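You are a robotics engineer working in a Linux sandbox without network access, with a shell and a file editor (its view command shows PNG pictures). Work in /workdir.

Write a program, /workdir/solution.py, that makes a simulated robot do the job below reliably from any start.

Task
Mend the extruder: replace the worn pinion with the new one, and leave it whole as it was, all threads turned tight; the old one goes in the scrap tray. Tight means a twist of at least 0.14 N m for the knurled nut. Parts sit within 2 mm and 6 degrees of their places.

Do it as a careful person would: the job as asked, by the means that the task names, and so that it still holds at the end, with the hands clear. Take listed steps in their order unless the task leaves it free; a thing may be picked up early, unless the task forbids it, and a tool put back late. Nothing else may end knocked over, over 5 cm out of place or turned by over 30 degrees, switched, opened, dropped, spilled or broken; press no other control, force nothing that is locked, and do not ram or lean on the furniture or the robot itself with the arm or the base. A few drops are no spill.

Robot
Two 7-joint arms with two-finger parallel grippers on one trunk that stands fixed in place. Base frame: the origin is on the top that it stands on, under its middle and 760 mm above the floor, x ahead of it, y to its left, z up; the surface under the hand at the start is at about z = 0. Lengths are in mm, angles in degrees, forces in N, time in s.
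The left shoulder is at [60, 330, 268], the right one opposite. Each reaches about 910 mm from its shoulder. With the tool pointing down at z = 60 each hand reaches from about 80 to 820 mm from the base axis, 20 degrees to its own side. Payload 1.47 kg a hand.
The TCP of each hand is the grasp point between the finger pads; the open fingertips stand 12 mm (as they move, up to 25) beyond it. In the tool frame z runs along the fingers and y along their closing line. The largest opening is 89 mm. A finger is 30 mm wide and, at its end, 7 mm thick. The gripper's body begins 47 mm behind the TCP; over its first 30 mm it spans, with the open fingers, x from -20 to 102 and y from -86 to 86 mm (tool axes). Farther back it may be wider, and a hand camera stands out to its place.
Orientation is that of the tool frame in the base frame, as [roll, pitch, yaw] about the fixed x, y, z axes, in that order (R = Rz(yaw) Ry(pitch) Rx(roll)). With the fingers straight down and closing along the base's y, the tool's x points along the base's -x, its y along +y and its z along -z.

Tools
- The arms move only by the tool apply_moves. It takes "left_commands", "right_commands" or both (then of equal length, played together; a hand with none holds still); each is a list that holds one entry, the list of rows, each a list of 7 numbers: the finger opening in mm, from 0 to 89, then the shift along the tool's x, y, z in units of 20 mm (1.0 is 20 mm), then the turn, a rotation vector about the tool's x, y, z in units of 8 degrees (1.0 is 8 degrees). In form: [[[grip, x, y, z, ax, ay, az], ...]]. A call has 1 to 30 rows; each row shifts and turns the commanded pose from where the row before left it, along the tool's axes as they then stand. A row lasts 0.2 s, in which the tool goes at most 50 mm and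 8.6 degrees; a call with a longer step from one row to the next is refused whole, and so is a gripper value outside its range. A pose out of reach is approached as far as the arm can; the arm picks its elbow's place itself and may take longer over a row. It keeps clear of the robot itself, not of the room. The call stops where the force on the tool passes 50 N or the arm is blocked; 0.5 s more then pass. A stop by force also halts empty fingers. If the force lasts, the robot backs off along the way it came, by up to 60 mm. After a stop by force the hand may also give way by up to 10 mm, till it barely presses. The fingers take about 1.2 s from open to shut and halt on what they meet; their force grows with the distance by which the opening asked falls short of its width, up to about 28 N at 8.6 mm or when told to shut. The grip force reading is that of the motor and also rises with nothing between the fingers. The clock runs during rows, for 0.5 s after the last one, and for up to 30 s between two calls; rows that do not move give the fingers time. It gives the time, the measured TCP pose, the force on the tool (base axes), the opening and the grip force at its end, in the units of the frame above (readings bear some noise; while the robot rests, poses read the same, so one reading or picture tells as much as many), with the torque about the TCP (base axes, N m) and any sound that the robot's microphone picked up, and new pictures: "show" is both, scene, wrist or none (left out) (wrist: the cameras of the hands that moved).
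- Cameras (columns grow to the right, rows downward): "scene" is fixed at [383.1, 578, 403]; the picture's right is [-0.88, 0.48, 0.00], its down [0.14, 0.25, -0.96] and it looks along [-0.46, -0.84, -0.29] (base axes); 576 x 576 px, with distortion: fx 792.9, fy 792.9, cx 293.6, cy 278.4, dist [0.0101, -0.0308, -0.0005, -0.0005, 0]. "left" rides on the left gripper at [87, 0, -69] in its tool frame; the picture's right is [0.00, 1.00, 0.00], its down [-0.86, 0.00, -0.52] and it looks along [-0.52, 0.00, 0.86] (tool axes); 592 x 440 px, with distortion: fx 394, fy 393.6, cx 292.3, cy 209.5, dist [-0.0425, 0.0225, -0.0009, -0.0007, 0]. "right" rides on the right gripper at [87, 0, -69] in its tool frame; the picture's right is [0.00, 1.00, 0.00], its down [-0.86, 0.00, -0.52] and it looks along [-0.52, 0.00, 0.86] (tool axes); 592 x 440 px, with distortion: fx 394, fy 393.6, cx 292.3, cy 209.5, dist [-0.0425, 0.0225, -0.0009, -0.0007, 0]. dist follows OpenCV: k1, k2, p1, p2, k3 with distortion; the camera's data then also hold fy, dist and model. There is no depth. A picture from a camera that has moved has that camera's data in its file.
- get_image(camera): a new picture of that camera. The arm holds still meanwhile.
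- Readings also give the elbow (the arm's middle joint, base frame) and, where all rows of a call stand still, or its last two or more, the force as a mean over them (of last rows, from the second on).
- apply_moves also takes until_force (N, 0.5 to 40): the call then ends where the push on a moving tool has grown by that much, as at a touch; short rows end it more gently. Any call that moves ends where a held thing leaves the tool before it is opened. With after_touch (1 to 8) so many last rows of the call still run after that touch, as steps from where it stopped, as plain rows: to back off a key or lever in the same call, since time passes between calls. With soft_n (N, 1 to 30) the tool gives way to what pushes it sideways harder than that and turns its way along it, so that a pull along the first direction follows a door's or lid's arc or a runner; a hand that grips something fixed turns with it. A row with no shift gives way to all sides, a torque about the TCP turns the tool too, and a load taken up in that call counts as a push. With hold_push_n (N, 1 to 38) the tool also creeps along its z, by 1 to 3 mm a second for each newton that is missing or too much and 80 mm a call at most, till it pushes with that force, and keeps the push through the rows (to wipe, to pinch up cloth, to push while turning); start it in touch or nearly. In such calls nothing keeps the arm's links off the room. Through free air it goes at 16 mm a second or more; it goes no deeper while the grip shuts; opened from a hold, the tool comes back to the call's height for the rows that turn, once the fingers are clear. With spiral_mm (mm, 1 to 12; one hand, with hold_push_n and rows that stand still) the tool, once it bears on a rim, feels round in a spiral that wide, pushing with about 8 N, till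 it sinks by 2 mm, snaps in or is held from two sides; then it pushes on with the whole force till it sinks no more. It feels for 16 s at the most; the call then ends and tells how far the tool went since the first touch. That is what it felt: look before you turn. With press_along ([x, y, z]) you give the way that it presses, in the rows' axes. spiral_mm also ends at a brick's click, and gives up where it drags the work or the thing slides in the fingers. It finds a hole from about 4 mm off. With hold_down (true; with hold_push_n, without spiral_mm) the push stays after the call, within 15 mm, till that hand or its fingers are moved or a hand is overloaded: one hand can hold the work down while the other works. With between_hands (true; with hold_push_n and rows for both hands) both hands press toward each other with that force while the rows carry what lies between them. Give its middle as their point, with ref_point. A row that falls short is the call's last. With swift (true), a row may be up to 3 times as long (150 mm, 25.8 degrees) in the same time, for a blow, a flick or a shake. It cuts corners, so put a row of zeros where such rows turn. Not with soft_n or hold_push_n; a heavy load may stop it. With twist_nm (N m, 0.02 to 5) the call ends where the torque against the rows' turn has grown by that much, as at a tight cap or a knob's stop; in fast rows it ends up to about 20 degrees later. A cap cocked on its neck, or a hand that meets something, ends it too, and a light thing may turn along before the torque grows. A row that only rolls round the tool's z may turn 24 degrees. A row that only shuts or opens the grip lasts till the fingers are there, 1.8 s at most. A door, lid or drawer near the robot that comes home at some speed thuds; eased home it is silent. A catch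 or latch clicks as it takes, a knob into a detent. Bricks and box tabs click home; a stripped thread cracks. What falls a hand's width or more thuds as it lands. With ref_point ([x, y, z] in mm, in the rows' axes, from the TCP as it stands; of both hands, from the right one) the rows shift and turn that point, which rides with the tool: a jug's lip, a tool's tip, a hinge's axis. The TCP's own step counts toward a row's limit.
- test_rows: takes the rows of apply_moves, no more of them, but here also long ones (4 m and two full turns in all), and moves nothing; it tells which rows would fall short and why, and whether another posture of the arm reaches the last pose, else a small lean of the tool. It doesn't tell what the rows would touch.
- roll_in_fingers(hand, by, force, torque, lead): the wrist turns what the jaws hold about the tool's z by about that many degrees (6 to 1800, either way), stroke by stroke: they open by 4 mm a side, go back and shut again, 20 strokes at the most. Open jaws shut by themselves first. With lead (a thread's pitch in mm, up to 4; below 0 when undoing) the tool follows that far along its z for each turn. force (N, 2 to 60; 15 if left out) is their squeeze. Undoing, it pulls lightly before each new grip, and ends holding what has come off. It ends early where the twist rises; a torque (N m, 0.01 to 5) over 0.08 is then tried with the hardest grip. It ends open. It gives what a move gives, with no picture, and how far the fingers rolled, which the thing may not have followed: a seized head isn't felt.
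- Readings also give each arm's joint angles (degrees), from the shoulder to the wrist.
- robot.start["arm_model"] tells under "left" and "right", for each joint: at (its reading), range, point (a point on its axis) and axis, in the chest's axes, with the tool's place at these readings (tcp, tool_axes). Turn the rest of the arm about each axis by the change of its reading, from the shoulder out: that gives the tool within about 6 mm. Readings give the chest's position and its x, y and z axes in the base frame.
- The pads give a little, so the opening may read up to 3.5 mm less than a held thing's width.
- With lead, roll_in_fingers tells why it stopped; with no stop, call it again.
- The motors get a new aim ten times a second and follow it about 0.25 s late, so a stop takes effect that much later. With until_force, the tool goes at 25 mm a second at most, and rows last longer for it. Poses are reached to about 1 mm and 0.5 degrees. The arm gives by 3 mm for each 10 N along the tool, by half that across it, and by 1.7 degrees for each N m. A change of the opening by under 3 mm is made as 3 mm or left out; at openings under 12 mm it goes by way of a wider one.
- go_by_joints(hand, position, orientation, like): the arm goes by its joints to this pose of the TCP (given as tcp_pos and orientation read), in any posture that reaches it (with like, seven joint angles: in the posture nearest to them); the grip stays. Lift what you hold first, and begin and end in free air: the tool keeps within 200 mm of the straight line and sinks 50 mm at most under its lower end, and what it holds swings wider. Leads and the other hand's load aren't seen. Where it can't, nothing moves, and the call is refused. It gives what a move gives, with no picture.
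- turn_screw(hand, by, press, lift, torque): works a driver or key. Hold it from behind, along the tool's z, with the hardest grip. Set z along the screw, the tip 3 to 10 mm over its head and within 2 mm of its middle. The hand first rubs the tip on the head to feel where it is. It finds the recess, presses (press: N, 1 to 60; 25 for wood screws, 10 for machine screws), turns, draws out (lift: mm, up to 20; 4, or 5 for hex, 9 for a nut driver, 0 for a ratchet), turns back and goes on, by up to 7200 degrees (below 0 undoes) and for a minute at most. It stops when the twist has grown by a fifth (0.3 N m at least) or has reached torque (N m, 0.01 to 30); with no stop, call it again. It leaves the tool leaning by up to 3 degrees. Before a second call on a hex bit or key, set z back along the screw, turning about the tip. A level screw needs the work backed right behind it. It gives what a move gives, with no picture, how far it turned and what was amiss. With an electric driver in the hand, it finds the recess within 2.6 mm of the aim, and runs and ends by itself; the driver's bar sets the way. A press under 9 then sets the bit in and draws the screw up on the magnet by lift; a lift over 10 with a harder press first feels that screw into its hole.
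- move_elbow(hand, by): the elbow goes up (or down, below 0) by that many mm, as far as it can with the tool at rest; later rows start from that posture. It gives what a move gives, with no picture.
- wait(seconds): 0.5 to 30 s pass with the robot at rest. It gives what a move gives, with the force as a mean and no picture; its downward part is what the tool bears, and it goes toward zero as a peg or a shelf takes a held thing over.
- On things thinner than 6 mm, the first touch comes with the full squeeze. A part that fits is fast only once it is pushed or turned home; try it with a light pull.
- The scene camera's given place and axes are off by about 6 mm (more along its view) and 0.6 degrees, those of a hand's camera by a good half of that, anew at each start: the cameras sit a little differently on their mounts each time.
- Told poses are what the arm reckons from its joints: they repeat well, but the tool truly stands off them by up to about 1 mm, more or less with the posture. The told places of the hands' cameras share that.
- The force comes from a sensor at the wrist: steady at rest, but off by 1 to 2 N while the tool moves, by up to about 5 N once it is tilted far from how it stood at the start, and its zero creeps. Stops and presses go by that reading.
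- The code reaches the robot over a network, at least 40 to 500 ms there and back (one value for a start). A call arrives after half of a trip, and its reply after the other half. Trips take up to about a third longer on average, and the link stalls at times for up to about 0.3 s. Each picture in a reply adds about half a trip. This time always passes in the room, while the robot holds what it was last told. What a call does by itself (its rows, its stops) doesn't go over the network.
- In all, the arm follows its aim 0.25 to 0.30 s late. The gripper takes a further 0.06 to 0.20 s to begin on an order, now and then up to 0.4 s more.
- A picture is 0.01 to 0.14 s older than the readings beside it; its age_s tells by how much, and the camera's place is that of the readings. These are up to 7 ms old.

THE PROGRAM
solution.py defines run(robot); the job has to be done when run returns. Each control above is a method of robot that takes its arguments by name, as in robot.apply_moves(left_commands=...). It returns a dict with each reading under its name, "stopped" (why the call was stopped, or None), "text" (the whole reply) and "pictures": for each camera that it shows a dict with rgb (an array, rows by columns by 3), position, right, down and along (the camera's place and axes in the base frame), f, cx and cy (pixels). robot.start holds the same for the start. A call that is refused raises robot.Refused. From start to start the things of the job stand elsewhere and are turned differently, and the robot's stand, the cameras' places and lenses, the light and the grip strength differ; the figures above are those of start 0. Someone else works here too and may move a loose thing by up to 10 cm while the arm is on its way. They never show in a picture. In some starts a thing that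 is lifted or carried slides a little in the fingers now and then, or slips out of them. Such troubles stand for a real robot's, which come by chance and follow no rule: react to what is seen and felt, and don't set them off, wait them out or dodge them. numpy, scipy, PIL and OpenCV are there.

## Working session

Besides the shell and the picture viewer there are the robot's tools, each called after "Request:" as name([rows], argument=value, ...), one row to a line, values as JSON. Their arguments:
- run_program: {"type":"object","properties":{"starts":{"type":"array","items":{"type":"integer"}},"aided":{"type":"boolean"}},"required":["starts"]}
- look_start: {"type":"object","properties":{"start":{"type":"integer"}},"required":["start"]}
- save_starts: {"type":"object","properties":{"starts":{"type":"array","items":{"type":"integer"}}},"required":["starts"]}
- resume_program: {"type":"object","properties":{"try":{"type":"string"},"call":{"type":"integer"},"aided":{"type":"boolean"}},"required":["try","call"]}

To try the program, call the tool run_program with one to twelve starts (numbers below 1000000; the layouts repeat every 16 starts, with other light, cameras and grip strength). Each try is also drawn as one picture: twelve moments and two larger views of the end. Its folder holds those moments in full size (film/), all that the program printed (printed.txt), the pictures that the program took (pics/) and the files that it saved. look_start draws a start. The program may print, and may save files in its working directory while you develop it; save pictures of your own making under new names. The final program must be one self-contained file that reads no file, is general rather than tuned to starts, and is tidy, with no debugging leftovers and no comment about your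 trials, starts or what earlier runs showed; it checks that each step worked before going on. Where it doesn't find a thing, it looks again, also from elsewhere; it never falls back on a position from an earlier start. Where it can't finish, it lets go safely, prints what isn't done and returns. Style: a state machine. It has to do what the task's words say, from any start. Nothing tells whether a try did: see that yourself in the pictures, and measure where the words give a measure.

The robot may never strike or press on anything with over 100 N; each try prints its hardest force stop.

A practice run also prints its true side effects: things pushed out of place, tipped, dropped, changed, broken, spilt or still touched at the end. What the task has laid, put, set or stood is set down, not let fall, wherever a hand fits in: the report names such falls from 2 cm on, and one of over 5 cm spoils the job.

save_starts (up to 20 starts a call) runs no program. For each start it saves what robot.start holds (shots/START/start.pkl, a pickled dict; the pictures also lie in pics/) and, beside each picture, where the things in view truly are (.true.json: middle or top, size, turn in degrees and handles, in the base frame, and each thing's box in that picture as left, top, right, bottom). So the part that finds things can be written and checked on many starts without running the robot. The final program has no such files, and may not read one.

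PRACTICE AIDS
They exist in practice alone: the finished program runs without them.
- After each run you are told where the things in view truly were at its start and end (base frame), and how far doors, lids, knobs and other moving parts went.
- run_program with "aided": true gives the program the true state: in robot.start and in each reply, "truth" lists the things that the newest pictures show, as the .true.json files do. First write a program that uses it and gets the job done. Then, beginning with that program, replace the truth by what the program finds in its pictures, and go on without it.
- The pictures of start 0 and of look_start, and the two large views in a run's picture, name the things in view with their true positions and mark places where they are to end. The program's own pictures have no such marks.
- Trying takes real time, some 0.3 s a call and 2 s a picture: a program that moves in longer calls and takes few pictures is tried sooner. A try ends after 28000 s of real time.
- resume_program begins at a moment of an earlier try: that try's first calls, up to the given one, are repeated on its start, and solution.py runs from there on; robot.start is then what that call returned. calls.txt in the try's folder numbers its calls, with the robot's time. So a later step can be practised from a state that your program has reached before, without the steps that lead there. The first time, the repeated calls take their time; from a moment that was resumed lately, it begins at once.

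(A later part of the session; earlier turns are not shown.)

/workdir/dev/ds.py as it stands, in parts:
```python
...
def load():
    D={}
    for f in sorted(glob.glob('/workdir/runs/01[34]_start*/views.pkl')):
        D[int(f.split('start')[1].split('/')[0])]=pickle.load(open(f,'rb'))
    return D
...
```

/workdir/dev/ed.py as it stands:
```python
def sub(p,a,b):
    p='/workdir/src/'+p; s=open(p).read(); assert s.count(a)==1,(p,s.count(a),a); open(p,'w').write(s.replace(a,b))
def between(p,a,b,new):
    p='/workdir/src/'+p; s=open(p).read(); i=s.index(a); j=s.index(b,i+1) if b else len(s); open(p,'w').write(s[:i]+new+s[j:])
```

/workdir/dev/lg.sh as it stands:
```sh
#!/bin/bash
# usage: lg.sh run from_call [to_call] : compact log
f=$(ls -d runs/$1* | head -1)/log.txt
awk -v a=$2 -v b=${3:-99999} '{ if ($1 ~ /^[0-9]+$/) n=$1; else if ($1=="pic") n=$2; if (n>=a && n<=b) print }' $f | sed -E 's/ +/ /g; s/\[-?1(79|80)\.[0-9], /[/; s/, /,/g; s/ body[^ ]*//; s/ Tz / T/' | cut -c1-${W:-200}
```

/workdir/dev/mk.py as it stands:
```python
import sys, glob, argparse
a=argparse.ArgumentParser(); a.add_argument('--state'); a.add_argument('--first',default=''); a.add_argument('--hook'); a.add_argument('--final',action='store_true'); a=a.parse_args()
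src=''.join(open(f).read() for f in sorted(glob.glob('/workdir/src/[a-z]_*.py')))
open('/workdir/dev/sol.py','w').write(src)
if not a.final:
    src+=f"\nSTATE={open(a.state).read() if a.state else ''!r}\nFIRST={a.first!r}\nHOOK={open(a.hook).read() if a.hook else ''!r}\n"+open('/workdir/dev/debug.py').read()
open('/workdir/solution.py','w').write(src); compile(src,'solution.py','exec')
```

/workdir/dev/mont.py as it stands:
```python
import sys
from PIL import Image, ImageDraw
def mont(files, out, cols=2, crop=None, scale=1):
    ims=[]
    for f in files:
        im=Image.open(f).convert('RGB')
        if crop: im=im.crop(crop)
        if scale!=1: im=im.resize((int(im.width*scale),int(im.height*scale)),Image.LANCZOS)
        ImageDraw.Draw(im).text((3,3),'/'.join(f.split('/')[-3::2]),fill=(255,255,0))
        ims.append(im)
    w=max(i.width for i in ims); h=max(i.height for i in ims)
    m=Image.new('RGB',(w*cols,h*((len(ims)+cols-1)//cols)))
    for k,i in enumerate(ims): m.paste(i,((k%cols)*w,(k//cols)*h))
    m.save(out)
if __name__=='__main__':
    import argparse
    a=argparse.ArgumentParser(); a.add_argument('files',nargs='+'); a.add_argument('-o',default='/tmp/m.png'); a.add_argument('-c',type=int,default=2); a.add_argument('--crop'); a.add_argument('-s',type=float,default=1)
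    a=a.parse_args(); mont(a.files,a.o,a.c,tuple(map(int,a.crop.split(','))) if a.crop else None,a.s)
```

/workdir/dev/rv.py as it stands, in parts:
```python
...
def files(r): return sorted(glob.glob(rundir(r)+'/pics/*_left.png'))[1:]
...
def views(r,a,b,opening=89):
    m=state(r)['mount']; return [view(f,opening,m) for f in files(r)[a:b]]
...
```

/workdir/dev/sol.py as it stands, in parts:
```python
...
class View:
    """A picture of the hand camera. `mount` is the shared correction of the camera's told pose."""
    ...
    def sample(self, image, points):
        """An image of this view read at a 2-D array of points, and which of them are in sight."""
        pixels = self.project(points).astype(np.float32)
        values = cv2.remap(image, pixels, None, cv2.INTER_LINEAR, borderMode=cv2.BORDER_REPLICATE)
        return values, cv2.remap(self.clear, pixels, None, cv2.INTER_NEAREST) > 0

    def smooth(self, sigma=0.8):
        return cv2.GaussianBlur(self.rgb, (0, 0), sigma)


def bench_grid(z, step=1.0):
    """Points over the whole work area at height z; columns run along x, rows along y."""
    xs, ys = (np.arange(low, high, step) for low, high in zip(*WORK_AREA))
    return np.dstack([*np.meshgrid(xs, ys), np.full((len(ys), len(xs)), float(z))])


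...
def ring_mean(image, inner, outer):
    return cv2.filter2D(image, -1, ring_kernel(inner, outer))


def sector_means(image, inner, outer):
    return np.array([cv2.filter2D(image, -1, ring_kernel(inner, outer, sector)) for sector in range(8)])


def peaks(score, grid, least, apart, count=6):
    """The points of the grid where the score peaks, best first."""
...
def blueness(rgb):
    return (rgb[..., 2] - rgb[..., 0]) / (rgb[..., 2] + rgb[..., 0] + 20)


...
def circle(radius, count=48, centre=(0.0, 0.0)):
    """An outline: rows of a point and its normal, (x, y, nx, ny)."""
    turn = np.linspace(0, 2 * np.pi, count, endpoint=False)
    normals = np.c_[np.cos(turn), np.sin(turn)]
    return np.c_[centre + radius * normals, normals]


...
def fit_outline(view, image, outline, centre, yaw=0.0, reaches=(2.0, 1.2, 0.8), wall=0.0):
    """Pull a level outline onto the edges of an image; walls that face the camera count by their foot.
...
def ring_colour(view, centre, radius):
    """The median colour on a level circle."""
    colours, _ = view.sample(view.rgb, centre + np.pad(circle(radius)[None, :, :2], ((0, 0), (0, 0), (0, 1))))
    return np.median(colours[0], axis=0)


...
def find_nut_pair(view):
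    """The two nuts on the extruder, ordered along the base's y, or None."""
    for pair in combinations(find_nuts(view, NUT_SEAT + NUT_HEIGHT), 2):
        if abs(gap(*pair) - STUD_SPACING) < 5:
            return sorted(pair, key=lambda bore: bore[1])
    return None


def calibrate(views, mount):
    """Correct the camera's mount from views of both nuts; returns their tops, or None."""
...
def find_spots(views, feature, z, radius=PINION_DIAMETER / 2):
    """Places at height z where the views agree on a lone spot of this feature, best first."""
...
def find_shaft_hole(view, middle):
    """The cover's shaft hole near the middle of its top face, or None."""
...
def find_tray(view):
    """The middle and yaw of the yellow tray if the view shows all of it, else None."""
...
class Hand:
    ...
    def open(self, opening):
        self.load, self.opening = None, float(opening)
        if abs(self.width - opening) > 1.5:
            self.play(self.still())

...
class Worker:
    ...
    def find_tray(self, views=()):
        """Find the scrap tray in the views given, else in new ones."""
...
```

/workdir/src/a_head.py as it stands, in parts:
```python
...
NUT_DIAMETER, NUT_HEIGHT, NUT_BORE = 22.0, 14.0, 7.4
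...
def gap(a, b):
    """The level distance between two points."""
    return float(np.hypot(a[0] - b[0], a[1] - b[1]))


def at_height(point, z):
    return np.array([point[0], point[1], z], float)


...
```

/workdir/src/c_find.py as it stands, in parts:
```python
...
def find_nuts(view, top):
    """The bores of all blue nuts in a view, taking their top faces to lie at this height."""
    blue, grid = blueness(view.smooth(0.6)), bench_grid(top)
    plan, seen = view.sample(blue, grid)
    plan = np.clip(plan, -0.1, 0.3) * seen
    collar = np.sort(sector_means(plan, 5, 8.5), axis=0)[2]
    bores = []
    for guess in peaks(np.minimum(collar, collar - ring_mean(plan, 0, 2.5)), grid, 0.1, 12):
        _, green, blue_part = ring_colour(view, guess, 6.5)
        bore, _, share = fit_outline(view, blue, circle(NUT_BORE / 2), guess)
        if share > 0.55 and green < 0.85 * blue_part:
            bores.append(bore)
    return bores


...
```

Request:
run_program(starts=[114,115,116,126], aided=true)

```text
start 114: the program ran to its end; ended at 175 s after 161 calls; force stops 0; side effects: none; picture: runs/021_start114/film.png
truly, at the start (base frame, mm): idler roller middle [132.0, -136.0, 58.0], turned -90.0 degrees; pinion middle [178.0, -18.0, 9.0], turned -119.0 degrees; extruder cover middle [132.0, -123.0, 72.0], turned -90.0 degrees; knurled nut middle [132.0, -93.0, 83.0], turned -90.0 degrees; knurled nut middle [132.0, -153.0, 83.0], turned -90.0 degrees; worn pinion middle [132.0, -120.0, 59.0], turned -90.0 degrees; scrap top [18.0, -184.0, 4.0], turned -96.0 degrees; small monitor power switch middle [565.0, 45.0, 109.0], turned to -12.0 degrees (shut -12.0, open 12.0); bench power supply power switch middle [398.0, -400.0, 64.0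], turned to -12.0 degrees (shut -12.0, open 12.0); small monitor middle [565.0, 255.0, 160.0], turned -90.0 degrees; drill charging dock middle [485.0, -55.0, 12.0], turned -90.0 degrees; charger front sprung contact middle [485.0, -163.0, 32.0], slid to -0.0 (shut 0.0, open 7.0); bench power supply volts dial middle [394.0, -338.0, 62.0], turned to 0.0 degrees (shut 0.0, open 270.0); bench power supply middle [481.0, -360.0, 75.0], turned -90.0 degrees; soldering station middle [374.0, 140.0, 45.0], turned -90.0 degrees; charger rear sprung contact middle [525.0, -163.0, 32.0], slid to -0.0 (shut 0.0, open 7.0)
truly, at the end (base frame, mm): idler roller middle [132.0, -136.0, 58.0], turned -90.0 degrees; pinion middle [178.0, -18.0, 9.0], turned -119.0 degrees; extruder cover middle [132.0, -123.0, 72.0], turned -90.0 degrees; knurled nut middle [132.0, -93.0, 83.0], turned -90.0 degrees; knurled nut middle [132.0, -153.0, 83.0], turned -90.0 degrees; worn pinion middle [132.0, -120.0, 59.0], turned -90.0 degrees; scrap top [18.0, -184.0, 4.0], turned -96.0 degrees; soldering station heat dial middle [306.0, 134.0, 28.0], turned to 0.0 degrees (shut 0.0, open 180.0); solder reel middle [262.0, 40.0, 36.0], turned -90.0 degrees; soldering station middle [374.0, 140.0, 45.0], turned -90.0 degrees; driver board middle [255.0, -60.0, 4.0], turned -82.0 degrees; extruder body middle [132.0, -123.0, 45.0], turned -90.0 degrees; iron cord middle [304.0, 378.0, 35.0]; heat gun middle [325.0, -835.0, 97.0], turned -90.0 degrees; tweezers middle [220.0, -635.0, 3.0], turned -2.0 degrees; plywood tag middle [345.0, -70.0, 3.0], turned -96.0 degrees
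truly, parts that move: small monitor power switch turns from -12 (shut) to 12 (open) degrees: -12 at the start, -12 to -12 on the way, -12 at the end; bench power supply power switch turns from -12 (shut) to 12 (open) degrees: -12 at the start, -12 to -12 on the way, -12 at the end; charger front sprung contact slides from 0 (shut) to 7 (open) mm: -0 at the start, -0 to -0 on the way, -0 at the end; bench power supply volts dial turns from 0 (shut) to 270 (open) degrees: 0 at the start, 0 to 0 on the way, 0 at the end; charger rear sprung contact slides from 0 (shut) to 7 (open) mm: -0 at the start, -0 to -0 on the way, -0 at the end; soldering station power switch turns from -12 (shut) to 12 (open) degrees: -12 at the start, -12 to -12 on the way, -12 at the end; soldering station heat dial turns from 0 (shut) to 180 (open) degrees: 0 at the start, 0 to 0 on the way, 0 at the end; test cradle clamp turns from 0 (shut) to 105 (open) degrees: 105 at the start, 105 to 105 on the way, 105 at the end
SURVEY: the extruder's nuts are not to be seen
SURVEY: the extruder's nuts are not to be seen
SURVEY: the extruder's nuts are not to be seen
SURVEY: the extruder's nuts are not to be seen
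SURVEY: the extruder's nuts are not to be seen
SURVEY: the extruder's nuts are not to be seen
SURVEY: the extruder's nuts are not to be seen
SURVEY: the extruder's nuts are not to be seen
SURVEY: the extruder's nuts are not to be seen
gave up

start 115: the program ran to its end; ended at 925 s after 594 calls; force stops 0; side effects: none; picture: runs/021_start115/film.png
truly, at the start (base frame, mm): idler roller middle [132.0, -36.0, 58.0], turned -90.0 degrees; pinion middle [89.0, 197.0, 9.0], turned -153.0 degrees; extruder cover middle [132.0, -23.0, 72.0], turned -90.0 degrees; knurled nut middle [132.0, 7.0, 83.0], turned -90.0 degrees; knurled nut middle [132.0, -53.0, 83.0], turned -90.0 degrees; worn pinion middle [132.0, -20.0, 59.0], turned -90.0 degrees; bench power supply middle [481.0, -260.0, 75.0], turned -90.0 degrees; bench power supply volts dial middle [394.0, -238.0, 62.0], turned to 0.0 degrees (shut 0.0, open 270.0); bench power supply power switch middle [398.0, -300.0, 64.0], turned to -12.0 degrees (shut -12.0, open 12.0); test cradle clamp middle [300.0, -193.0, 87.0], turned to 105.0 degrees (shut 0.0, open 105.0); soldering station power switch middle [310.0, 196.0, 59.0], turned to -12.0 degrees (shut -12.0, open 12.0); small monitor power switch middle [565.0, 145.0, 109.0], turned to -12.0 degrees (shut -12.0, open 12.0); cell charger test button middle [440.0, -125.0, 38.0], slid to -0.0 (shut 0.0, open 3.0); black banana plug middle [343.0, -240.0, 33.0], turned -90.0 degrees; soldering station middle [374.0, 240.0, 45.0], turned -90.0 degrees; red banana plug middle [343.0, -280.0, 33.0], turned -90.0 degrees
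truly, at the end (base frame, mm): idler roller middle [132.0, -36.0, 58.0], turned -90.0 degrees; pinion middle [132.0, -20.0, 59.0], turned -154.0 degrees; extruder cover middle [132.0, -23.0, 72.0], turned -90.0 degrees; knurled nut middle [132.0, 7.0, 83.0], turned 76.0 degrees; knurled nut middle [132.0, -53.0, 83.0], turned 72.0 degrees; worn pinion middle [30.0, -118.0, 13.0], turned -90.0 degrees; scrap top [30.0, -118.0, 4.0], turned 12.0 degrees; extruder body middle [132.0, -23.0, 45.0], turned -91.0 degrees; lithium cell middle [248.0, -81.0, 9.0], turned -85.0 degrees; test cradle clamp middle [300.0, -193.0, 87.0], turned to 105.0 degrees (shut 0.0, open 105.0); driver board middle [255.0, 40.0, 4.0], turned -82.0 degrees; lithium cell middle [311.0, -91.0, 9.0], turned -85.0 degrees; solder reel middle [262.0, 140.0, 36.0], turned -90.0 degrees; flux brush middle [215.0, -160.0, 10.0], turned -90.0 degrees; plywood tag middle [345.0, 30.0, 3.0], turned -96.0 degrees; heat gun middle [325.0, -735.0, 97.0], turned -90.0 degrees
truly, parts that move: bench power supply volts dial turns from 0 (shut) to 270 (open) degrees: 0 at the start, 0 to 0 on the way, 0 at the end; bench power supply power switch turns from -12 (shut) to 12 (open) degrees: -12 at the start, -12 to -12 on the way, -12 at the end; test cradle clamp turns from 0 (shut) to 105 (open) degrees: 105 at the start, 105 to 105 on the way, 105 at the end; soldering station power switch turns from -12 (shut) to 12 (open) degrees: -12 at the start, -12 to -12 on the way, -12 at the end; small monitor power switch turns from -12 (shut) to 12 (open) degrees: -12 at the start, -12 to -12 on the way, -12 at the end; cell charger test button slides from 0 (shut) to 3 (open) mm: -0 at the start, -0 to -0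 on the way, -0 at the end; soldering station heat dial turns from 0 (shut) to 180 (open) degrees: 0 at the start, 0 to 0 on the way, 0 at the end
A nut is tight at 0.23 N m after 12 strokes.
A nut is tight at 0.21 N m after 12 strokes.
The extruder is mended.

start 116: the program ran to its end; ended at 479 s after 261 calls; force stops 0; side effects: none; picture: runs/021_start116/film.png
truly, at the start (base frame, mm): idler roller middle [132.0, -36.0, 58.0], turned -90.0 degrees; pinion middle [74.0, 54.0, 8.0], turned -87.0 degrees; extruder cover middle [132.0, -23.0, 72.0], turned -90.0 degrees; knurled nut middle [132.0, 7.0, 83.0], turned -90.0 degrees; knurled nut middle [132.0, -53.0, 83.0], turned -90.0 degrees; worn pinion middle [132.0, -20.0, 59.0], turned -90.0 degrees; small monitor power switch middle [565.0, 145.0, 109.0], turned to -12.0 degrees (shut -12.0, open 12.0); bench power supply power switch middle [398.0, -300.0, 64.0], turned to -12.0 degrees (shut -12.0, open 12.0); bench power supply middle [481.0, -260.0, 75.0], turned -90.0 degrees; bench power supply volts dial middle [394.0, -238.0, 62.0], turned to 0.0 degrees (shut 0.0, open 270.0); small monitor middle [565.0, 355.0, 160.0], turned -90.0 degrees; drill charging dock middle [485.0, 45.0, 12.0], turned -90.0 degrees; test cradle clamp middle [300.0, -193.0, 87.0], turned to 105.0 degrees (shut 0.0, open 105.0); red banana plug middle [343.0, -280.0, 33.0], turned -90.0 degrees; soldering station middle [374.0, 240.0, 45.0], turned -90.0 degrees; soldering station power switch middle [310.0, 196.0, 59.0], turned to -12.0 degrees (shut -12.0, open 12.0)
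truly, at the end (base frame, mm): idler roller middle [132.0, -36.0, 58.0], turned -90.0 degrees; pinion middle [14.0, -131.0, 8.0], turned 45.0 degrees; extruder cover middle [182.0, 85.0, 4.0], turned 45.0 degrees; knurled nut middle [185.0, -109.0, 7.0], turned 16.0 degrees; knurled nut middle [206.0, -24.0, 7.0], turned -14.0 degrees; worn pinion middle [108.0, -148.0, 13.0], turned -89.0 degrees; scrap top [107.0, -148.0, 4.0], turned -54.0 degrees; scrap tray middle [107.0, -148.0, 11.0], turned -54.0 degrees; extruder body middle [132.0, -23.0, 45.0], turned -90.0 degrees; flux brush middle [215.0, -160.0, 10.0], turned -90.0 degrees; lithium cell middle [248.0, -81.0, 9.0], turned -85.0 degrees; test cradle clamp middle [300.0, -193.0, 87.0], turned to 105.0 degrees (shut 0.0, open 105.0); lithium cell middle [311.0, -91.0, 9.0], turned -85.0 degrees; driver board middle [255.0, 40.0, 4.0], turned -82.0 degrees; test cradle middle [305.0, -260.0, 16.0], turned -90.0 degrees; heat gun middle [325.0, -735.0, 97.0], turned -90.0 degrees
truly, parts that move: small monitor power switch turns from -12 (shut) to 12 (open) degrees: -12 at the start, -12 to -12 on the way, -12 at the end; bench power supply power switch turns from -12 (shut) to 12 (open) degrees: -12 at the start, -12 to -12 on the way, -12 at the end; bench power supply volts dial turns from 0 (shut) to 270 (open) degrees: 0 at the start, 0 to 0 on the way, 0 at the end; test cradle clamp turns from 0 (shut) to 105 (open) degrees: 105 at the start, 105 to 105 on the way, 105 at the end; soldering station power switch turns from -12 (shut) to 12 (open) degrees: -12 at the start, -12 to -12 on the way, -12 at the end; charger front sprung contact slides from 0 (shut) to 7 (open) mm: -0 at the start, -0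 to -0 on the way, -0 at the end; charger rear sprung contact slides from 0 (shut) to 7 (open) mm: -0 at the start, -0 to -0 on the way, -0 at the end; soldering station heat dial turns from 0 (shut) to 180 (open) degrees: 0 at the start, 0 to 0 on the way, 0 at the end
FIT_PINION: the arm does not reach a pose
RECOVER: the arm does not reach a pose
RECOVER: the arm does not reach a pose
RECOVER: the arm does not reach a pose
RECOVER: the arm does not reach a pose
RECOVER: the arm does not reach a pose
RECOVER: the arm does not reach a pose
RECOVER: the arm does not reach a pose
RECOVER: the arm does not reach a pose
gave up

start 126: the program ran to its end; ended at 869 s after 407 calls; force stops 0; side effects: none; picture: runs/021_start126/film.png
truly, at the start (base frame, mm): pinion middle [47.0, -60.0, 9.0], turned 45.0 degrees; extruder cover middle [132.0, -23.0, 72.0], turned -90.0 degrees; knurled nut middle [132.0, 7.0, 83.0], turned -90.0 degrees; knurled nut middle [132.0, -53.0, 83.0], turned -90.0 degrees; scrap top [78.0, -147.0, 4.0], turned -60.0 degrees; fume extractor rotor middle [533.0, -610.0, 108.0], turned to -0.0 degrees (shut 0.0, open 360.0); reflow hot plate power switch middle [410.0, -492.0, 22.0], turned to -12.0 degrees (shut -12.0, open 12.0); reflow hot plate start button middle [411.0, -458.0, 23.0], slid to -0.0 (shut 0.0, open 3.0); reflow hot plate middle [490.0, -440.0, 32.0], turned -90.0 degrees; wire reel middle [370.0, -530.0, 14.0], turned -90.0 degrees; bench power supply power switch middle [398.0, -300.0, 64.0], turned to -12.0 degrees (shut -12.0, open 12.0); fume extractor middle [535.0, -610.0, 87.0], turned -90.0 degrees; heat gun middle [325.0, -735.0, 97.0], turned -90.0 degrees; wire reel middle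 [365.0, -600.0, 14.0], turned -50.0 degrees; bench power supply middle [481.0, -260.0, 75.0], turned -90.0 degrees; fume extractor power switch middle [490.0, -650.0, 19.0], turned to -12.0 degrees (shut -12.0, open 12.0)
truly, at the end (base frame, mm): pinion middle [132.0, -20.0, 59.0], turned 30.0 degrees; extruder cover middle [132.0, -23.0, 72.0], turned -91.0 degrees; knurled nut middle [132.0, 7.0, 83.0], turned -56.0 degrees; knurled nut middle [131.0, -53.0, 83.0], turned 123.0 degrees; worn pinion middle [79.0, -148.0, 13.0], turned -98.0 degrees; scrap top [78.0, -147.0, 4.0], turned -60.0 degrees; extruder body middle [132.0, -23.0, 45.0], turned -91.0 degrees; lithium cell middle [248.0, -81.0, 9.0], turned -85.0 degrees; test cradle clamp middle [300.0, -193.0, 87.0], turned to 105.0 degrees (shut 0.0, open 105.0); driver board middle [255.0, 40.0, 4.0], turned -82.0 degrees; lithium cell middle [311.0, -91.0, 9.0], turned -85.0 degrees; solder reel middle [262.0, 140.0, 36.0], turned -90.0 degrees; flux brush middle [215.0, -160.0, 10.0], turned -90.0 degrees; plywood tag middle [345.0, 30.0, 3.0], turned -96.0 degrees; soldering station power switch middle [310.0, 196.0, 59.0], turned to -12.0 degrees (shut -12.0, open 12.0); heat gun middle [325.0, -735.0, 97.0], turned -90.0 degrees
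truly, parts that move: fume extractor rotor turns from 0 (shut) to 360 (open) degrees: -0 at the start, -0 to -0 on the way, -0 at the end; reflow hot plate power switch turns from -12 (shut) to 12 (open) degrees: -12 at the start, -12 to -12 on the way, -12 at the end; reflow hot plate start button slides from 0 (shut) to 3 (open) mm: -0 at the start, -0 to -0 on the way, -0 at the end; bench power supply power switch turns from -12 (shut) to 12 (open) degrees: -12 at the start, -12 to -12 on the way, -12 at the end; fume extractor power switch turns from -12 (shut) to 12 (open) degrees: -12 at the start, -12 to -12 on the way, -12 at the end; soldering station power switch turns from -12 (shut) to 12 (open) degrees: -12 at the start, -12 to -12 on the way, -12 at the end; test cradle clamp turns from 0 (shut) to 105 (open) degrees: 105 at the start, 105 to 105 on the way, 105 at the end; small monitor power switch turns from -12 (shut) to 12 (open) degrees: -12 at the start, -12 to -12 on the way, -12 at the end
A nut is tight at 0.22 N m after 12 strokes.
A nut is tight at 0.23 N m after 12 strokes.
The extruder is mended.
```

```bash
cd /workdir; python3 dev/mont.py $(ls runs/021_start114/pics/*_left.png | sed -n '2,5p') -c 2 -s 0.9; n=$(grep -m1 "== on_fit_pinion" runs/021_start116/log.txt | awk '{print $4}'); W=230 dev/lg.sh 021_start116 $n | sed -E 's/ (cover|knurle|wornp|scrap)\[[^ ]*//g' | head -48
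```

```text
 pic 224 pinion[74,54,8]-87/90
 sight <worn pinion [ 108. -145. 4.] 0.0 hold [ 0.1 -0. 24.1]> -> True
 on_scrap_worn -> State.FIT_PINION
== on_fit_pinion call 224 t 420.3
 225 422.4 1 [108.1,-147.5,96.8] [0.0,-89.9] F [0.0,0.4,-0.4] T0.01 w 28.8 J7 -18.0 
 choose [13] 28.00 60 -> [P([70.8 52.7 29.5] 5 15) [P([ 108.1 -147.5 120. ] -90 0) P([ 55.3 51.3 120. ] 5 15) P([55.3 51.3 87.5] 5 15)]]
 227 426.5 T1 15 [55.3,51.7,120.2] [-15.1,5.1] F [0.3,0.5,-0.1] T-0.03 w 28.8 J7 127.5 
 228 428.8 7 [55.4,51.1,86.8] [-14.9,5.5] F [0.2,0.5,0.2] T-0.01 w 28.8 J7 129.1 {'until_force': 7} 
 pic 229 pinion[74,54,8]-87/90
 sight <new pinion [72. 53. 0.] 5.3 lying hold None> -> True
 230 431.6 7 [61.8,51.5,54.7] [-14.9,5.1] F [0.2,0.5,0.0] T-0.03 w 28.8 J7 130.1 {'until_force': 7} 
 pic 231 pinion[74,54,8]-87/90
 sight <new pinion [72. 53. 0.] 5.3 lying hold None> -> True
 232 433.4 2 [64.6,52.1,47.0] [-14.9,5.6] F [0.2,0.4,0.0] T-0.02 w 28.8 J7 130.7 {'until_force': 7} 
 233 435.8 8 [68.0,53.2,29.8] [-14.9,5.1] F [0.0,0.6,-0.1] T-0.02 w 28.8 J7 131.6 {'until_force': 4.0} 
 234 437.2 1 [67.6,52.4,29.7] [-14.9,5.1] F [0.1,0.8,-0.1] T-0.02 w 15.6 J7 131.6 
 close_on <new pinion [72. 53. 0.] 5.3 lying hold [-1.3 -0. 22.1]> P([68.8 52.7 29.5] 5 15) 28.00 -> True
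 check_hold <new pinion [72. 52.8 0. ] 5.3 lying hold [-1.3 -0. 22.1]> -> None
 235 438.6 3 [67.3,52.6,42.1] [-14.9,5.0] F [0.4,0.5,-0.3] T-0.01 w 15.6 J7 130.4 
 pick <new pinion [72. 52.8 0. ] 5.3 lying hold [-1.3 -0. 22.1]> -> P([68.8 52.7 29.5] 5 15)
 choose [144] 28.00 35 -> [P([ 18.2 -135.2 29.7] -225 15) [P([ 67.3 52.6 140. ] 5 15) P([190. 0. 160.] -110 10) P([ 24.6 -141.6 140. ] -225 15)]]
 238 446.1 T2 30 [86.9,-88.8,147.7] [-12.9,178.1] F [-0.3,0.7,-0.6] T0.03 w 15.6 J7 -62.0 
 239 450.1 7 [24.8,-142.0,139.7] [-14.9,135.0] F [-0.4,0.8,-0.3] T0.01 w 15.6 J7 -145.3 
 240 452.0 22 [24.9,-141.9,119.6] [-14.9,135.1] F [-0.3,0.9,-0.4] T0.01 w 15.6 J7 -146.2 {'until_force': 7} 
 241 456.4 18 [19.7,-136.2,39.8] [-14.9,135.1] F [-0.3,0.7,-0.4] T0.01 w 15.6 J7 -150.4 {'until_force': 7} 
 242 459.1 13 [18.6,-135.6,29.7] [-15.3,134.9] F [-0.2,0.9,0.2] T0.03 w 15.6 J7 -151.6 {'until_force': 3.0} stopped in row 9 (left hand): the force on the tool changed by as much as was asked; the commanded pose now lies on the ro
 243 460.2 1 [18.5,-135.6,29.6] [-15.3,134.9] F [-0.3,0.8,-0.2] T0.03 w 27.6 J7 -151.6 
 244 461.7 4 [29.0,-145.3,79.9] [-15.3,135.1] F [-0.2,0.6,-0.1] T0.01 w 27.6 J7 -148.8 
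 245 462.7 3 [28.7,-145.2,79.4] [-15.4,135.1] F [-0.2,0.5,-0.2] T0.0 w 27.6 J7 -148.8 {'until_force': 7} 
!! lower Blocked('the arm does not reach a pose')
!! on_fit_pinion Blocked('the arm does not reach a pose')
== on_recover call 245 t 462.7
 246 463.7 3 [28.7,-145.2,79.5] [-15.4,135.1] F [-0.2,0.6,-0.1] T0.01 w 27.6 J7 -148.8 
 247 464.7 7 [28.7,-145.2,79.5] [-15.4,135.1] F [-0.2,0.5,-0.2] T0.01 w 27.6 J7 -148.8 {'until_force': 7} 
!! on_recover Blocked('the arm does not reach a pose')
== on_recover call 247 t 464.7
 248 465.7 3 [28.7,-145.2,79.5] [-15.4,135.1] F [-0.2,0.5,-0.2] T0.01 w 27.6 J7 -148.8 
 249 466.8 7 [28.7,-145.2,79.5] [-15.4,135.1] F [-0.2,0.6,-0.3] T0.01 w 27.6 J7 -148.8 {'until_force': 7} 
!! on_recover Blocked('the arm does not reach a pose')
== on_recover call 249 t 466.8
 250 467.8 3 [28.7,-145.2,79.5] [-15.4,135.1] F [-0.3,0.4,-0.2] T0.0 w 27.6 J7 -148.8 
 251 468.8 7 [28.7,-145.2,79.5] [-15.4,135.1] F [-0.3,0.7,-0.2] T0.01 w 27.6 J7 -148.8 {'until_force': 7} 
!! on_recover Blocked('the arm does not reach a pose')
== on_recover call 251 t 468.8
 252 469.8 3 [28.7,-145.2,79.5] [-15.4,135.1] F [-0.1,0.6,-0.2] T0.01 w 27.6 J7 -148.8 
 253 470.9 7 [28.7,-145.2,79.5] [-15.4,135.1] F [-0.2,0.6,-0.2] T0.01 w 27.6 J7 -148.8 {'until_force': 7} 
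!! on_recover Blocked('the arm does not reach a pose')
== on_recover call 253 t 470.9
```

View /tmp/m.png

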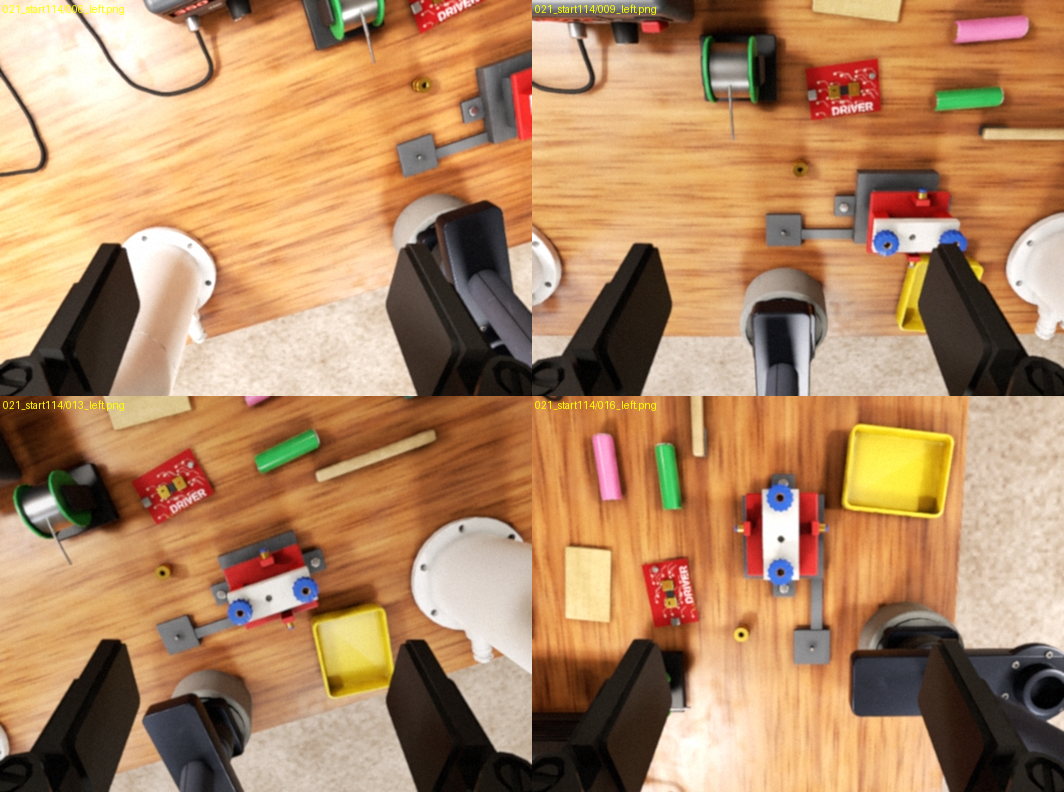

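```bash
cd /workdir; cat > dev/t_nut.py <<'E'
import sys; sys.path.insert(0,'/workdir/dev')
from rv import *; from sol import *
for r in ('021_start114','021_start115','021_start126'):
  for view in views(r,0,5):
    blue, grid = blueness(view.smooth(0.6)), bench_grid(90)
    plan, seen = view.sample(blue, grid)
    plan = np.clip(plan, -0.1, 0.3) * seen
    collar = np.sort(sector_means(plan, 5, 8.5), axis=0)[2]
    sc=np.minimum(collar, collar - ring_mean(plan, 0, 2.5)); o=[]
    for guess in peaks(sc, grid, 0.0, 12,3):
        c = ring_colour(view, guess, 6.5); i=tuple(np.round((guess-grid[0,0])[1::-1]).astype(int))
        bore, _, share = fit_outline(view, blue, circle(NUT_BORE / 2), guess)
        o.append(f"{bore[:2]} sc{sc[i]:.2f} col{collar[i]:.2f} sh{share:.2f} rgb{c.astype(int)}")
    print(r[-3:],' | '.join(o))
E
python3 dev/t_nut.py
```

```text
114 [  8.6 -13.3] sc0.03 col0.04 sh0.75 rgb[25 25 28] | [56.7  5. ] sc0.02 col0.03 sh0.60 rgb[19 19 21] | [14.8  0.5] sc0.02 col0.05 sh0.50 rgb[14 14 17]
114 [135.8 -91.5] sc0.30 col0.30 sh1.00 rgb[ 66 113 214] | [-45.   0.] sc0.04 col0.04 sh0.00 rgb[77 75 84] | [-45.  13.] sc0.03 col0.03 sh0.00 rgb[101  99 112]
114 [ 135.5 -153.1] sc0.30 col0.30 sh0.00 rgb[ 61 107 201] | [135.3 -94.3] sc0.30 col0.30 sh0.00 rgb[ 67 112 205] | [-10.7  -4.2] sc0.03 col0.03 sh0.71 rgb[27 26 30]
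114 [ 131.6 -154.2] sc0.30 col0.30 sh0.21 rgb[ 62 116 226] | [131.5 -95.6] sc0.30 col0.30 sh0.00 rgb[ 69 123 231] | [ 49.8 -13.8] sc0.01 col0.08 sh0.58 rgb[53 55 64]
114 [383. 286.] sc0.00 col0.00 sh0.00 rgb[255 214 156] | [308. -48.] sc0.00 col0.00 sh0.00 rgb[245 182 103] | [330. 224.] sc0.00 col0.00 sh0.00 rgb[254 210 151]
115 [131.8 -53.5] sc0.30 col0.30 sh1.00 rgb[ 27  62 164] | [131.9   6.3] sc0.30 col0.30 sh1.00 rgb[ 27  64 170] | [ 22.6 -14.7] sc0.05 col0.08 sh0.90 rgb[ 7  7 11]
115 [132.1 -53.9] sc0.30 col0.30 sh0.98 rgb[ 30  69 182] | [131.7   6.1] sc0.30 col0.30 sh0.83 rgb[ 30  68 178] | [ 269.4 -169.5] sc0.12 col0.30 sh0.56 rgb[ 18 113 111]
115 [132.9   6.5] sc0.30 col0.30 sh0.00 rgb[ 55  85 183] | [132.5 -53.3] sc0.30 col0.30 sh0.00 rgb[ 45  77 179] | [ 258.2 -231.3] sc0.14 col0.30 sh0.58 rgb[ 14 102 100]
115 [132.2 -54.2] sc0.30 col0.30 sh0.17 rgb[ 46  76 172] | [132.6   5.8] sc0.30 col0.30 sh0.00 rgb[ 58  86 180] | [ 292.5 -204.6] sc0.27 col0.27 sh0.19 rgb[ 5 77 77]
115 [131.9   5.5] sc0.30 col0.30 sh1.00 rgb[ 28  62 158] | [107.9 101.2] sc0.02 col0.02 sh0.00 rgb[82 80 85] | [1. 4.] sc0.00 col0.00 sh0.00 rgb[143 131 128]
126 [131.9   6.6] sc0.30 col0.30 sh1.00 rgb[ 41  81 194] | [132.  -53.2] sc0.30 col0.30 sh1.00 rgb[ 45  89 202] | [ 25.8 -18. ] sc0.01 col0.06 sh0.67 rgb[14 12 16]
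126 [131.6   6.9] sc0.30 col0.30 sh0.94 rgb[ 38  70 168] | [131.8 -53.1] sc0.30 col0.30 sh0.56 rgb[ 49  84 179] | [ 267.6 -167.7] sc0.14 col0.30 sh0.56 rgb[ 28 142 139]
126 [132.3   7. ] sc0.30 col0.30 sh0.00 rgb[ 56  89 184] | [132.1 -52.8] sc0.30 col0.30 sh0.00 rgb[ 59  94 192] | [ 254.7 -199. ] sc0.14 col0.30 sh0.19 rgb[ 37 154 151]
126 [132.  -52.5] sc0.30 col0.30 sh0.25 rgb[ 56  96 199] | [132.2   7.3] sc0.30 col0.30 sh0.35 rgb[ 63  92 188] | [ 290.7 -202.1] sc0.26 col0.26 sh0.31 rgb[ 17 128 125]
126 [131.6   6.8] sc0.30 col0.30 sh1.00 rgb[ 42  85 201] | [108.9 103.9] sc0.01 col0.01 sh0.00 rgb[125 121 129] | [127.   42.7] sc0.00 col0.01 sh0.50 rgb[61 59 64]
```

```bash
cd /workdir; python3 - <<'E'
import sys; sys.path.insert(0,'/workdir/dev')
from ed import *
sub('c_find.py','''    blue, grid = blueness(view.smooth(0.6)), bench_grid(top)
    plan, seen = view.sample(blue, grid)
''','''    rgb, grid = view.smooth(0.6), bench_grid(top)
    plan, seen = view.sample(blueness(rgb), grid)
''')
sub('c_find.py','fit_outline(view, blue, circle(NUT_BORE / 2), guess)','fit_outline(view, rgb[..., 2] - rgb[..., 0], circle(NUT_BORE / 2), guess)')
E
python3 dev/mk.py; sed -i 's/fit_outline(view, blue,/fit_outline(view, view.smooth(0.6)[...,2]-view.smooth(0.6)[...,0],/' dev/t_nut.py; python3 dev/t_nut.py | cut -c1-125
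```

```text
114 [  8.3 -12.9] sc0.03 col0.04 sh0.67 rgb[25 25 28] | [56.3  5.2] sc0.02 col0.03 sh0.48 rgb[19 19 21] | [14.8  0. ] sc0.02 
114 [136.4 -90.5] sc0.30 col0.30 sh1.00 rgb[ 66 113 214] | [-45.   0.] sc0.04 col0.04 sh0.00 rgb[77 75 84] | [-40.   16.5] sc
114 [ 135.4 -152.8] sc0.30 col0.30 sh1.00 rgb[ 61 107 201] | [135.5 -94.4] sc0.30 col0.30 sh1.00 rgb[ 67 112 205] | [-12.6  -
114 [ 131.6 -154.2] sc0.30 col0.30 sh1.00 rgb[ 62 116 226] | [131.8 -95.7] sc0.30 col0.30 sh1.00 rgb[ 69 123 231] | [ 49.8 -1
114 [383. 286.] sc0.00 col0.00 sh0.00 rgb[255 214 156] | [308. -48.] sc0.00 col0.00 sh0.00 rgb[245 182 103] | [330. 224.] sc0
115 [132.2 -52.4] sc0.30 col0.30 sh1.00 rgb[ 27  62 164] | [132.4   7.4] sc0.30 col0.30 sh1.00 rgb[ 27  64 170] | [ 22.6 -14.
115 [132.6 -52.9] sc0.30 col0.30 sh1.00 rgb[ 30  69 182] | [132.8   6.9] sc0.30 col0.30 sh1.00 rgb[ 30  68 178] | [ 269.1 -16
115 [133.    6.4] sc0.30 col0.30 sh1.00 rgb[ 55  85 183] | [132.7 -53.3] sc0.30 col0.30 sh1.00 rgb[ 45  77 179] | [ 258.7 -23
115 [132.5 -54.1] sc0.30 col0.30 sh1.00 rgb[ 46  76 172] | [132.6   5.7] sc0.30 col0.30 sh1.00 rgb[ 58  86 180] | [ 292.1 -20
115 [131.9   6.3] sc0.30 col0.30 sh1.00 rgb[ 28  62 158] | [108.6 101.7] sc0.02 col0.02 sh0.00 rgb[82 80 85] | [1. 4.] sc0.00
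126 [132.3   7.6] sc0.30 col0.30 sh1.00 rgb[ 41  81 194] | [132.3 -52.2] sc0.30 col0.30 sh1.00 rgb[ 45  89 202] | [ 25.8 -18.
126 [132.5   7.4] sc0.30 col0.30 sh1.00 rgb[ 38  70 168] | [132.4 -52.6] sc0.30 col0.30 sh1.00 rgb[ 49  84 179] | [ 267.6 -16
126 [132.3   7.1] sc0.30 col0.30 sh1.00 rgb[ 56  89 184] | [132.2 -52.8] sc0.30 col0.30 sh1.00 rgb[ 59  94 192] | [ 254.8 -19
126 [132.1 -52.7] sc0.30 col0.30 sh1.00 rgb[ 56  96 199] | [132.1   7.3] sc0.30 col0.30 sh1.00 rgb[ 63  92 188] | [ 290.9 -20
126 [131.6   7.4] sc0.30 col0.30 sh1.00 rgb[ 42  85 201] | [108.8 103.9] sc0.01 col0.01 sh0.00 rgb[125 121 129] | [127.   42.
```

```bash
cd /workdir; cat > dev/t_cal.py <<'E'
import sys; sys.path.insert(0,'/workdir/dev')
from rv import *; from sol import *; import ds
D=ds.load(); S={}
for k,V in D.items(): S[k]=([(v['pic'],v['w']) for v in V if v['hand']=='left'], ds.tr(V,'extruder cover')['centre'][1], ds.tr(V,'pinion')['centre'], ds.tr(V,'scrap')['centre'] if ds.tr(V,'scrap') else None)
for r,ye,p in (('021_start115',-23,(89,197)),('021_start116',-23,(74,54)),('021_start126',-23,(47,-60))):
    L=[]
    for f in files(r)[:10]:
        q=json.load(open(f[:-4]+'.json')); q['rgb']=np.array(Image.open(f).convert('RGB')); L.append((q,89))
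    S[r[-3:]]=(L,ye,p,None)
rng=np.random.default_rng(int(sys.argv[2]) if len(sys.argv)>2 else 0); bad=float(sys.argv[1])
def degrade(p,gain,blur):
    q=dict(p); im=np.array(p['rgb'],np.float32)
    if bad: im=np.clip(cv2.GaussianBlur(im,(0,0),blur)*gain+rng.normal(size=im.shape)*3*bad,0,255)
    q['rgb']=im; return q
for k,(L,ye,pin,_) in S.items():
    gain=np.exp(rng.normal()*0.15*bad+rng.normal(size=3)*0.05*bad); blur=0.9*bad
    m=np.zeros(6); vs=[View(degrade(p,gain,blur),w,m) for p,w in L]; n=sum(find_nut_pair(v) is not None for v in vs)
    tops=calibrate(vs,m)
    if tops is None: print(k,n,'FAIL'); continue
    holes=[h[1]-ye for v in vs[-5:] if (h:=find_shaft_hole(v,at_height(tops.mean(0),76))) is not None]
    sp=find_spots(vs,brassiness,14); tr=[t for v in vs if (t:=find_tray(v))]
    print(k,n,(tops-[[132,ye-30,90],[132,ye+30,90]]).ravel(),'holes',np.array(holes),'pin',[round(gap(s,pin)) for s in sp[:3]],'trays',len(tr),np.round(gain,2) if bad else '')
E
python3 dev/t_cal.py 0; python3 dev/t_cal.py 1
```

```text
Traceback (most recent call last):
  File "/workdir/dev/t_cal.py", line 4, in <module>
    for k,V in D.items(): S[k]=([(v['pic'],v['w']) for v in V if v['hand']=='left'], ds.tr(V,'extruder cover')['centre'][1], ds.tr(V,'pinion')['centre'], ds.tr(V,'scrap')['centre'] if ds.tr(V,'scrap') else None)
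                                                                                                                                                          ~~~~~~~~~~~~~~~~^^^^^^^^^^
KeyError: 'centre'
Traceback (most recent call last):
  File "/workdir/dev/t_cal.py", line 4, in <module>
    for k,V in D.items(): S[k]=([(v['pic'],v['w']) for v in V if v['hand']=='left'], ds.tr(V,'extruder cover')['centre'][1], ds.tr(V,'pinion')['centre'], ds.tr(V,'scrap')['centre'] if ds.tr(V,'scrap') else None)
                                                                                                                                                          ~~~~~~~~~~~~~~~~^^^^^^^^^^
KeyError: 'centre'
```

```bash
cd /workdir; sed -i "s/, ds.tr(V,'scrap')\['centre'\] if ds.tr(V,'scrap') else None)/, None)/" dev/t_cal.py; (python3 dev/t_cal.py 0 > /tmp/a.txt 2>&1 &  python3 dev/t_cal.py 1 > /tmp/b.txt 2>&1; wait); sed -E 's/ +/ /g' /tmp/a.txt /tmp/b.txt
```

```text
10 10 [-0.6 0.59 -0.16 -0.4 0.58 -0.15] holes [3.56 3.57 3.73 4.81] pin [1, 112, 92] trays 2 
14 10 [ 0.3 -0.27 -0.04 0.24 -0.1 -0.11] holes [2.65 2.75 3.17 2.16] pin [1, 232, 223] trays 3 
100 9 [ 0.65 -0.67 0.26 0.63 -0.77 0.15] holes [1.99 2.23 2.5 2.98] pin [3, 184, 177] trays 3 
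101 9 [ 0.01 -0.08 0.17 0.02 0.02 0.19] holes [2.86 2.98 3.2 2.87] pin [6, 156, 160] trays 2 
102 9 [-0.8 0.62 -0.08 -0.54 0.65 0.02] holes [3.42 3.29 3.51 3.68 3.82] pin [4, 230, 215] trays 4 
103 9 [ 0.64 -0.41 -0.05 0.56 -0.66 -0.16] holes [2.02 2.13 2.37 2.62 2.54] pin [1, 209, 231] trays 6 
104 10 [ 0.29 -0.54 0.19 0.3 -0.71 0.04] holes [2.19 2.61 2.48 3.11] pin [0, 94, 112] trays 3 
105 10 [-0.13 -0.7 -0.04 -0.01 -0.53 -0.02] holes [2.27 2.55 2.62 2.81] pin [1, 120, 370] trays 2 
107 9 [-0.02 0.52 0.21 -0.1 0.48 0.13] holes [3.46 3.39 3.73 4. 3.24] pin [2, 40, 66] trays 2 
108 8 [-0.04 0.36 0.07 -0.01 0.42 0.19] holes [ 3.26 3.47 3.58 -11.61] pin [0, 206, 64] trays 4 
96 10 [-0.48 -0.81 0.36 -0.32 -0.76 0.22] holes [2.01 2.25 2.35 2.33 2.09] pin [0, 56, 64] trays 3 
97 10 [-0.07 0.25 0.01 -0.07 0.2 -0.04] holes [ 3.13 3.25 3.3 3.62 14.19] pin [1, 113, 289] trays 5 
98 8 [0.16 0.06 0.09 0.12 0.03 0.11] holes [2.98 3.26 3.13 3.65] pin [1, 79, 95] trays 3 
99 9 [ 0.27 -0.14 0.1 0.16 -0.23 0.05] holes [2.55 2.47 2.76 2.93 2.84] pin [2, 218, 239] trays 3 
115 9 [ 0.06 -0.28 0.1 0.14 -0.21 0.05] holes [2.6 2.41 3.03 2.9 3.14] pin [1, 219, 240] trays 1 
116 9 [-0.13 -0.06 0.34 -0.06 -0.05 0.33] holes [2.9 2.63 2.93 3. 3.05] pin [1, 183, 177] trays 3 
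126 9 [-0.05 0.15 0.11 0.02 0.13 0.08] holes [3.11 2.81 2.92 3.1 3.37] pin [1, 224, 232] trays 4 
10 10 [-0.59 0.59 -0.15 -0.39 0.58 -0.15] holes [3.58 3.6 3.76 4.87] pin [1, 112, 92] trays 2 [1.01 1.05 1.02]
14 10 [ 0.3 -0.29 -0.05 0.25 -0.13 -0.08] holes [2.64 2.78 3.22 2.05] pin [1, 223, 347] trays 3 [0.78 0.84 0.9 ]
100 9 [ 0.65 -0.69 0.23 0.62 -0.77 0.14] holes [2. 2.23 2.57 3. ] pin [3, 177, 184] trays 2 [0.95 0.97 0.94]
101 9 [ 0.01 -0.07 0.18 0.02 0.01 0.19] holes [2.87 3. 3.2 2.95] pin [280, 7, 157] trays 2 [0.99 1.03 0.95]
102 9 [-0.8 0.64 -0.08 -0.54 0.65 0.03] holes [3.43 3.22 3.55 3.71 3.84] pin [4, 230, 215] trays 2 [1.13 0.98 1.05]
103 9 [ 0.63 -0.42 -0.04 0.56 -0.67 -0.16] holes [2.03 2.16 2.43 2.68 2.57] pin [0, 231, 140] trays 6 [1.38 1.34 1.32]
104 10 [ 0.28 -0.58 0.17 0.32 -0.72 0.03] holes [2.23 2.68 2.66 3.13] pin [1, 112, 223] trays 3 [1.34 1.33 1.48]
105 10 [-0.14 -0.7 -0.01 -0.02 -0.54 -0. ] holes [2.33 2.57 2.62 2.79] pin [2, 119, 290] trays 2 [0.77 0.82 0.83]
107 9 [-0.01 0.55 0.23 -0.1 0.44 0.15] holes [3.53 3.43 3.78 4. 3.3 ] pin [2, 41, 66] trays 2 [0.81 0.91 0.92]
108 8 [-0.03 0.37 0.07 -0.02 0.4 0.19] holes [ 3.27 3.5 3.62 -11.61] pin [0, 391, 206] trays 4 [1.01 1.06 0.98]
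96 10 [-0.48 -0.79 0.37 -0.31 -0.77 0.24] holes [2.04 2.25 2.4 2.4 2.07] pin [0, 63, 56] trays 2 [0.89 0.93 0.89]
97 10 [-0.07 0.25 0.01 -0.07 0.2 -0.06] holes [ 3.15 3.27 3.34 3.67 14.11] pin [1, 113, 171] trays 5 [1.02 0.98 1.04]
98 8 [0.17 0.05 0.1 0.12 0.05 0.09] holes [3.01 3.3 3.18 3.69] pin [1, 79, 186] trays 1 [1.08 1.16 1.06]
99 9 [ 0.28 -0.15 0.1 0.16 -0.23 0.04] holes [2.57 2.47 2.79 2.96 2.87] pin [3, 239, 218] trays 0 [0.94 0.83 0.91]
115 9 [ 0.06 -0.3 0.08 0.14 -0.22 0.04] holes [2.74 2.47 3.07 2.97 3.19] pin [1, 240, 218] trays 0 [1.26 1.16 1.17]
116 9 [-0.13 -0.07 0.34 -0.07 -0.07 0.33] holes [2.94 2.62 3. 3.04 3.09] pin [1, 183, 284] trays 3 [0.9 0.94 0.97]
126 9 [-0.04 0.13 0.11 0.01 0.11 0.12] holes [3.15 2.82 2.96 3.13 3.39] pin [1, 224, 232] trays 4 [0.84 0.82 0.88]
```

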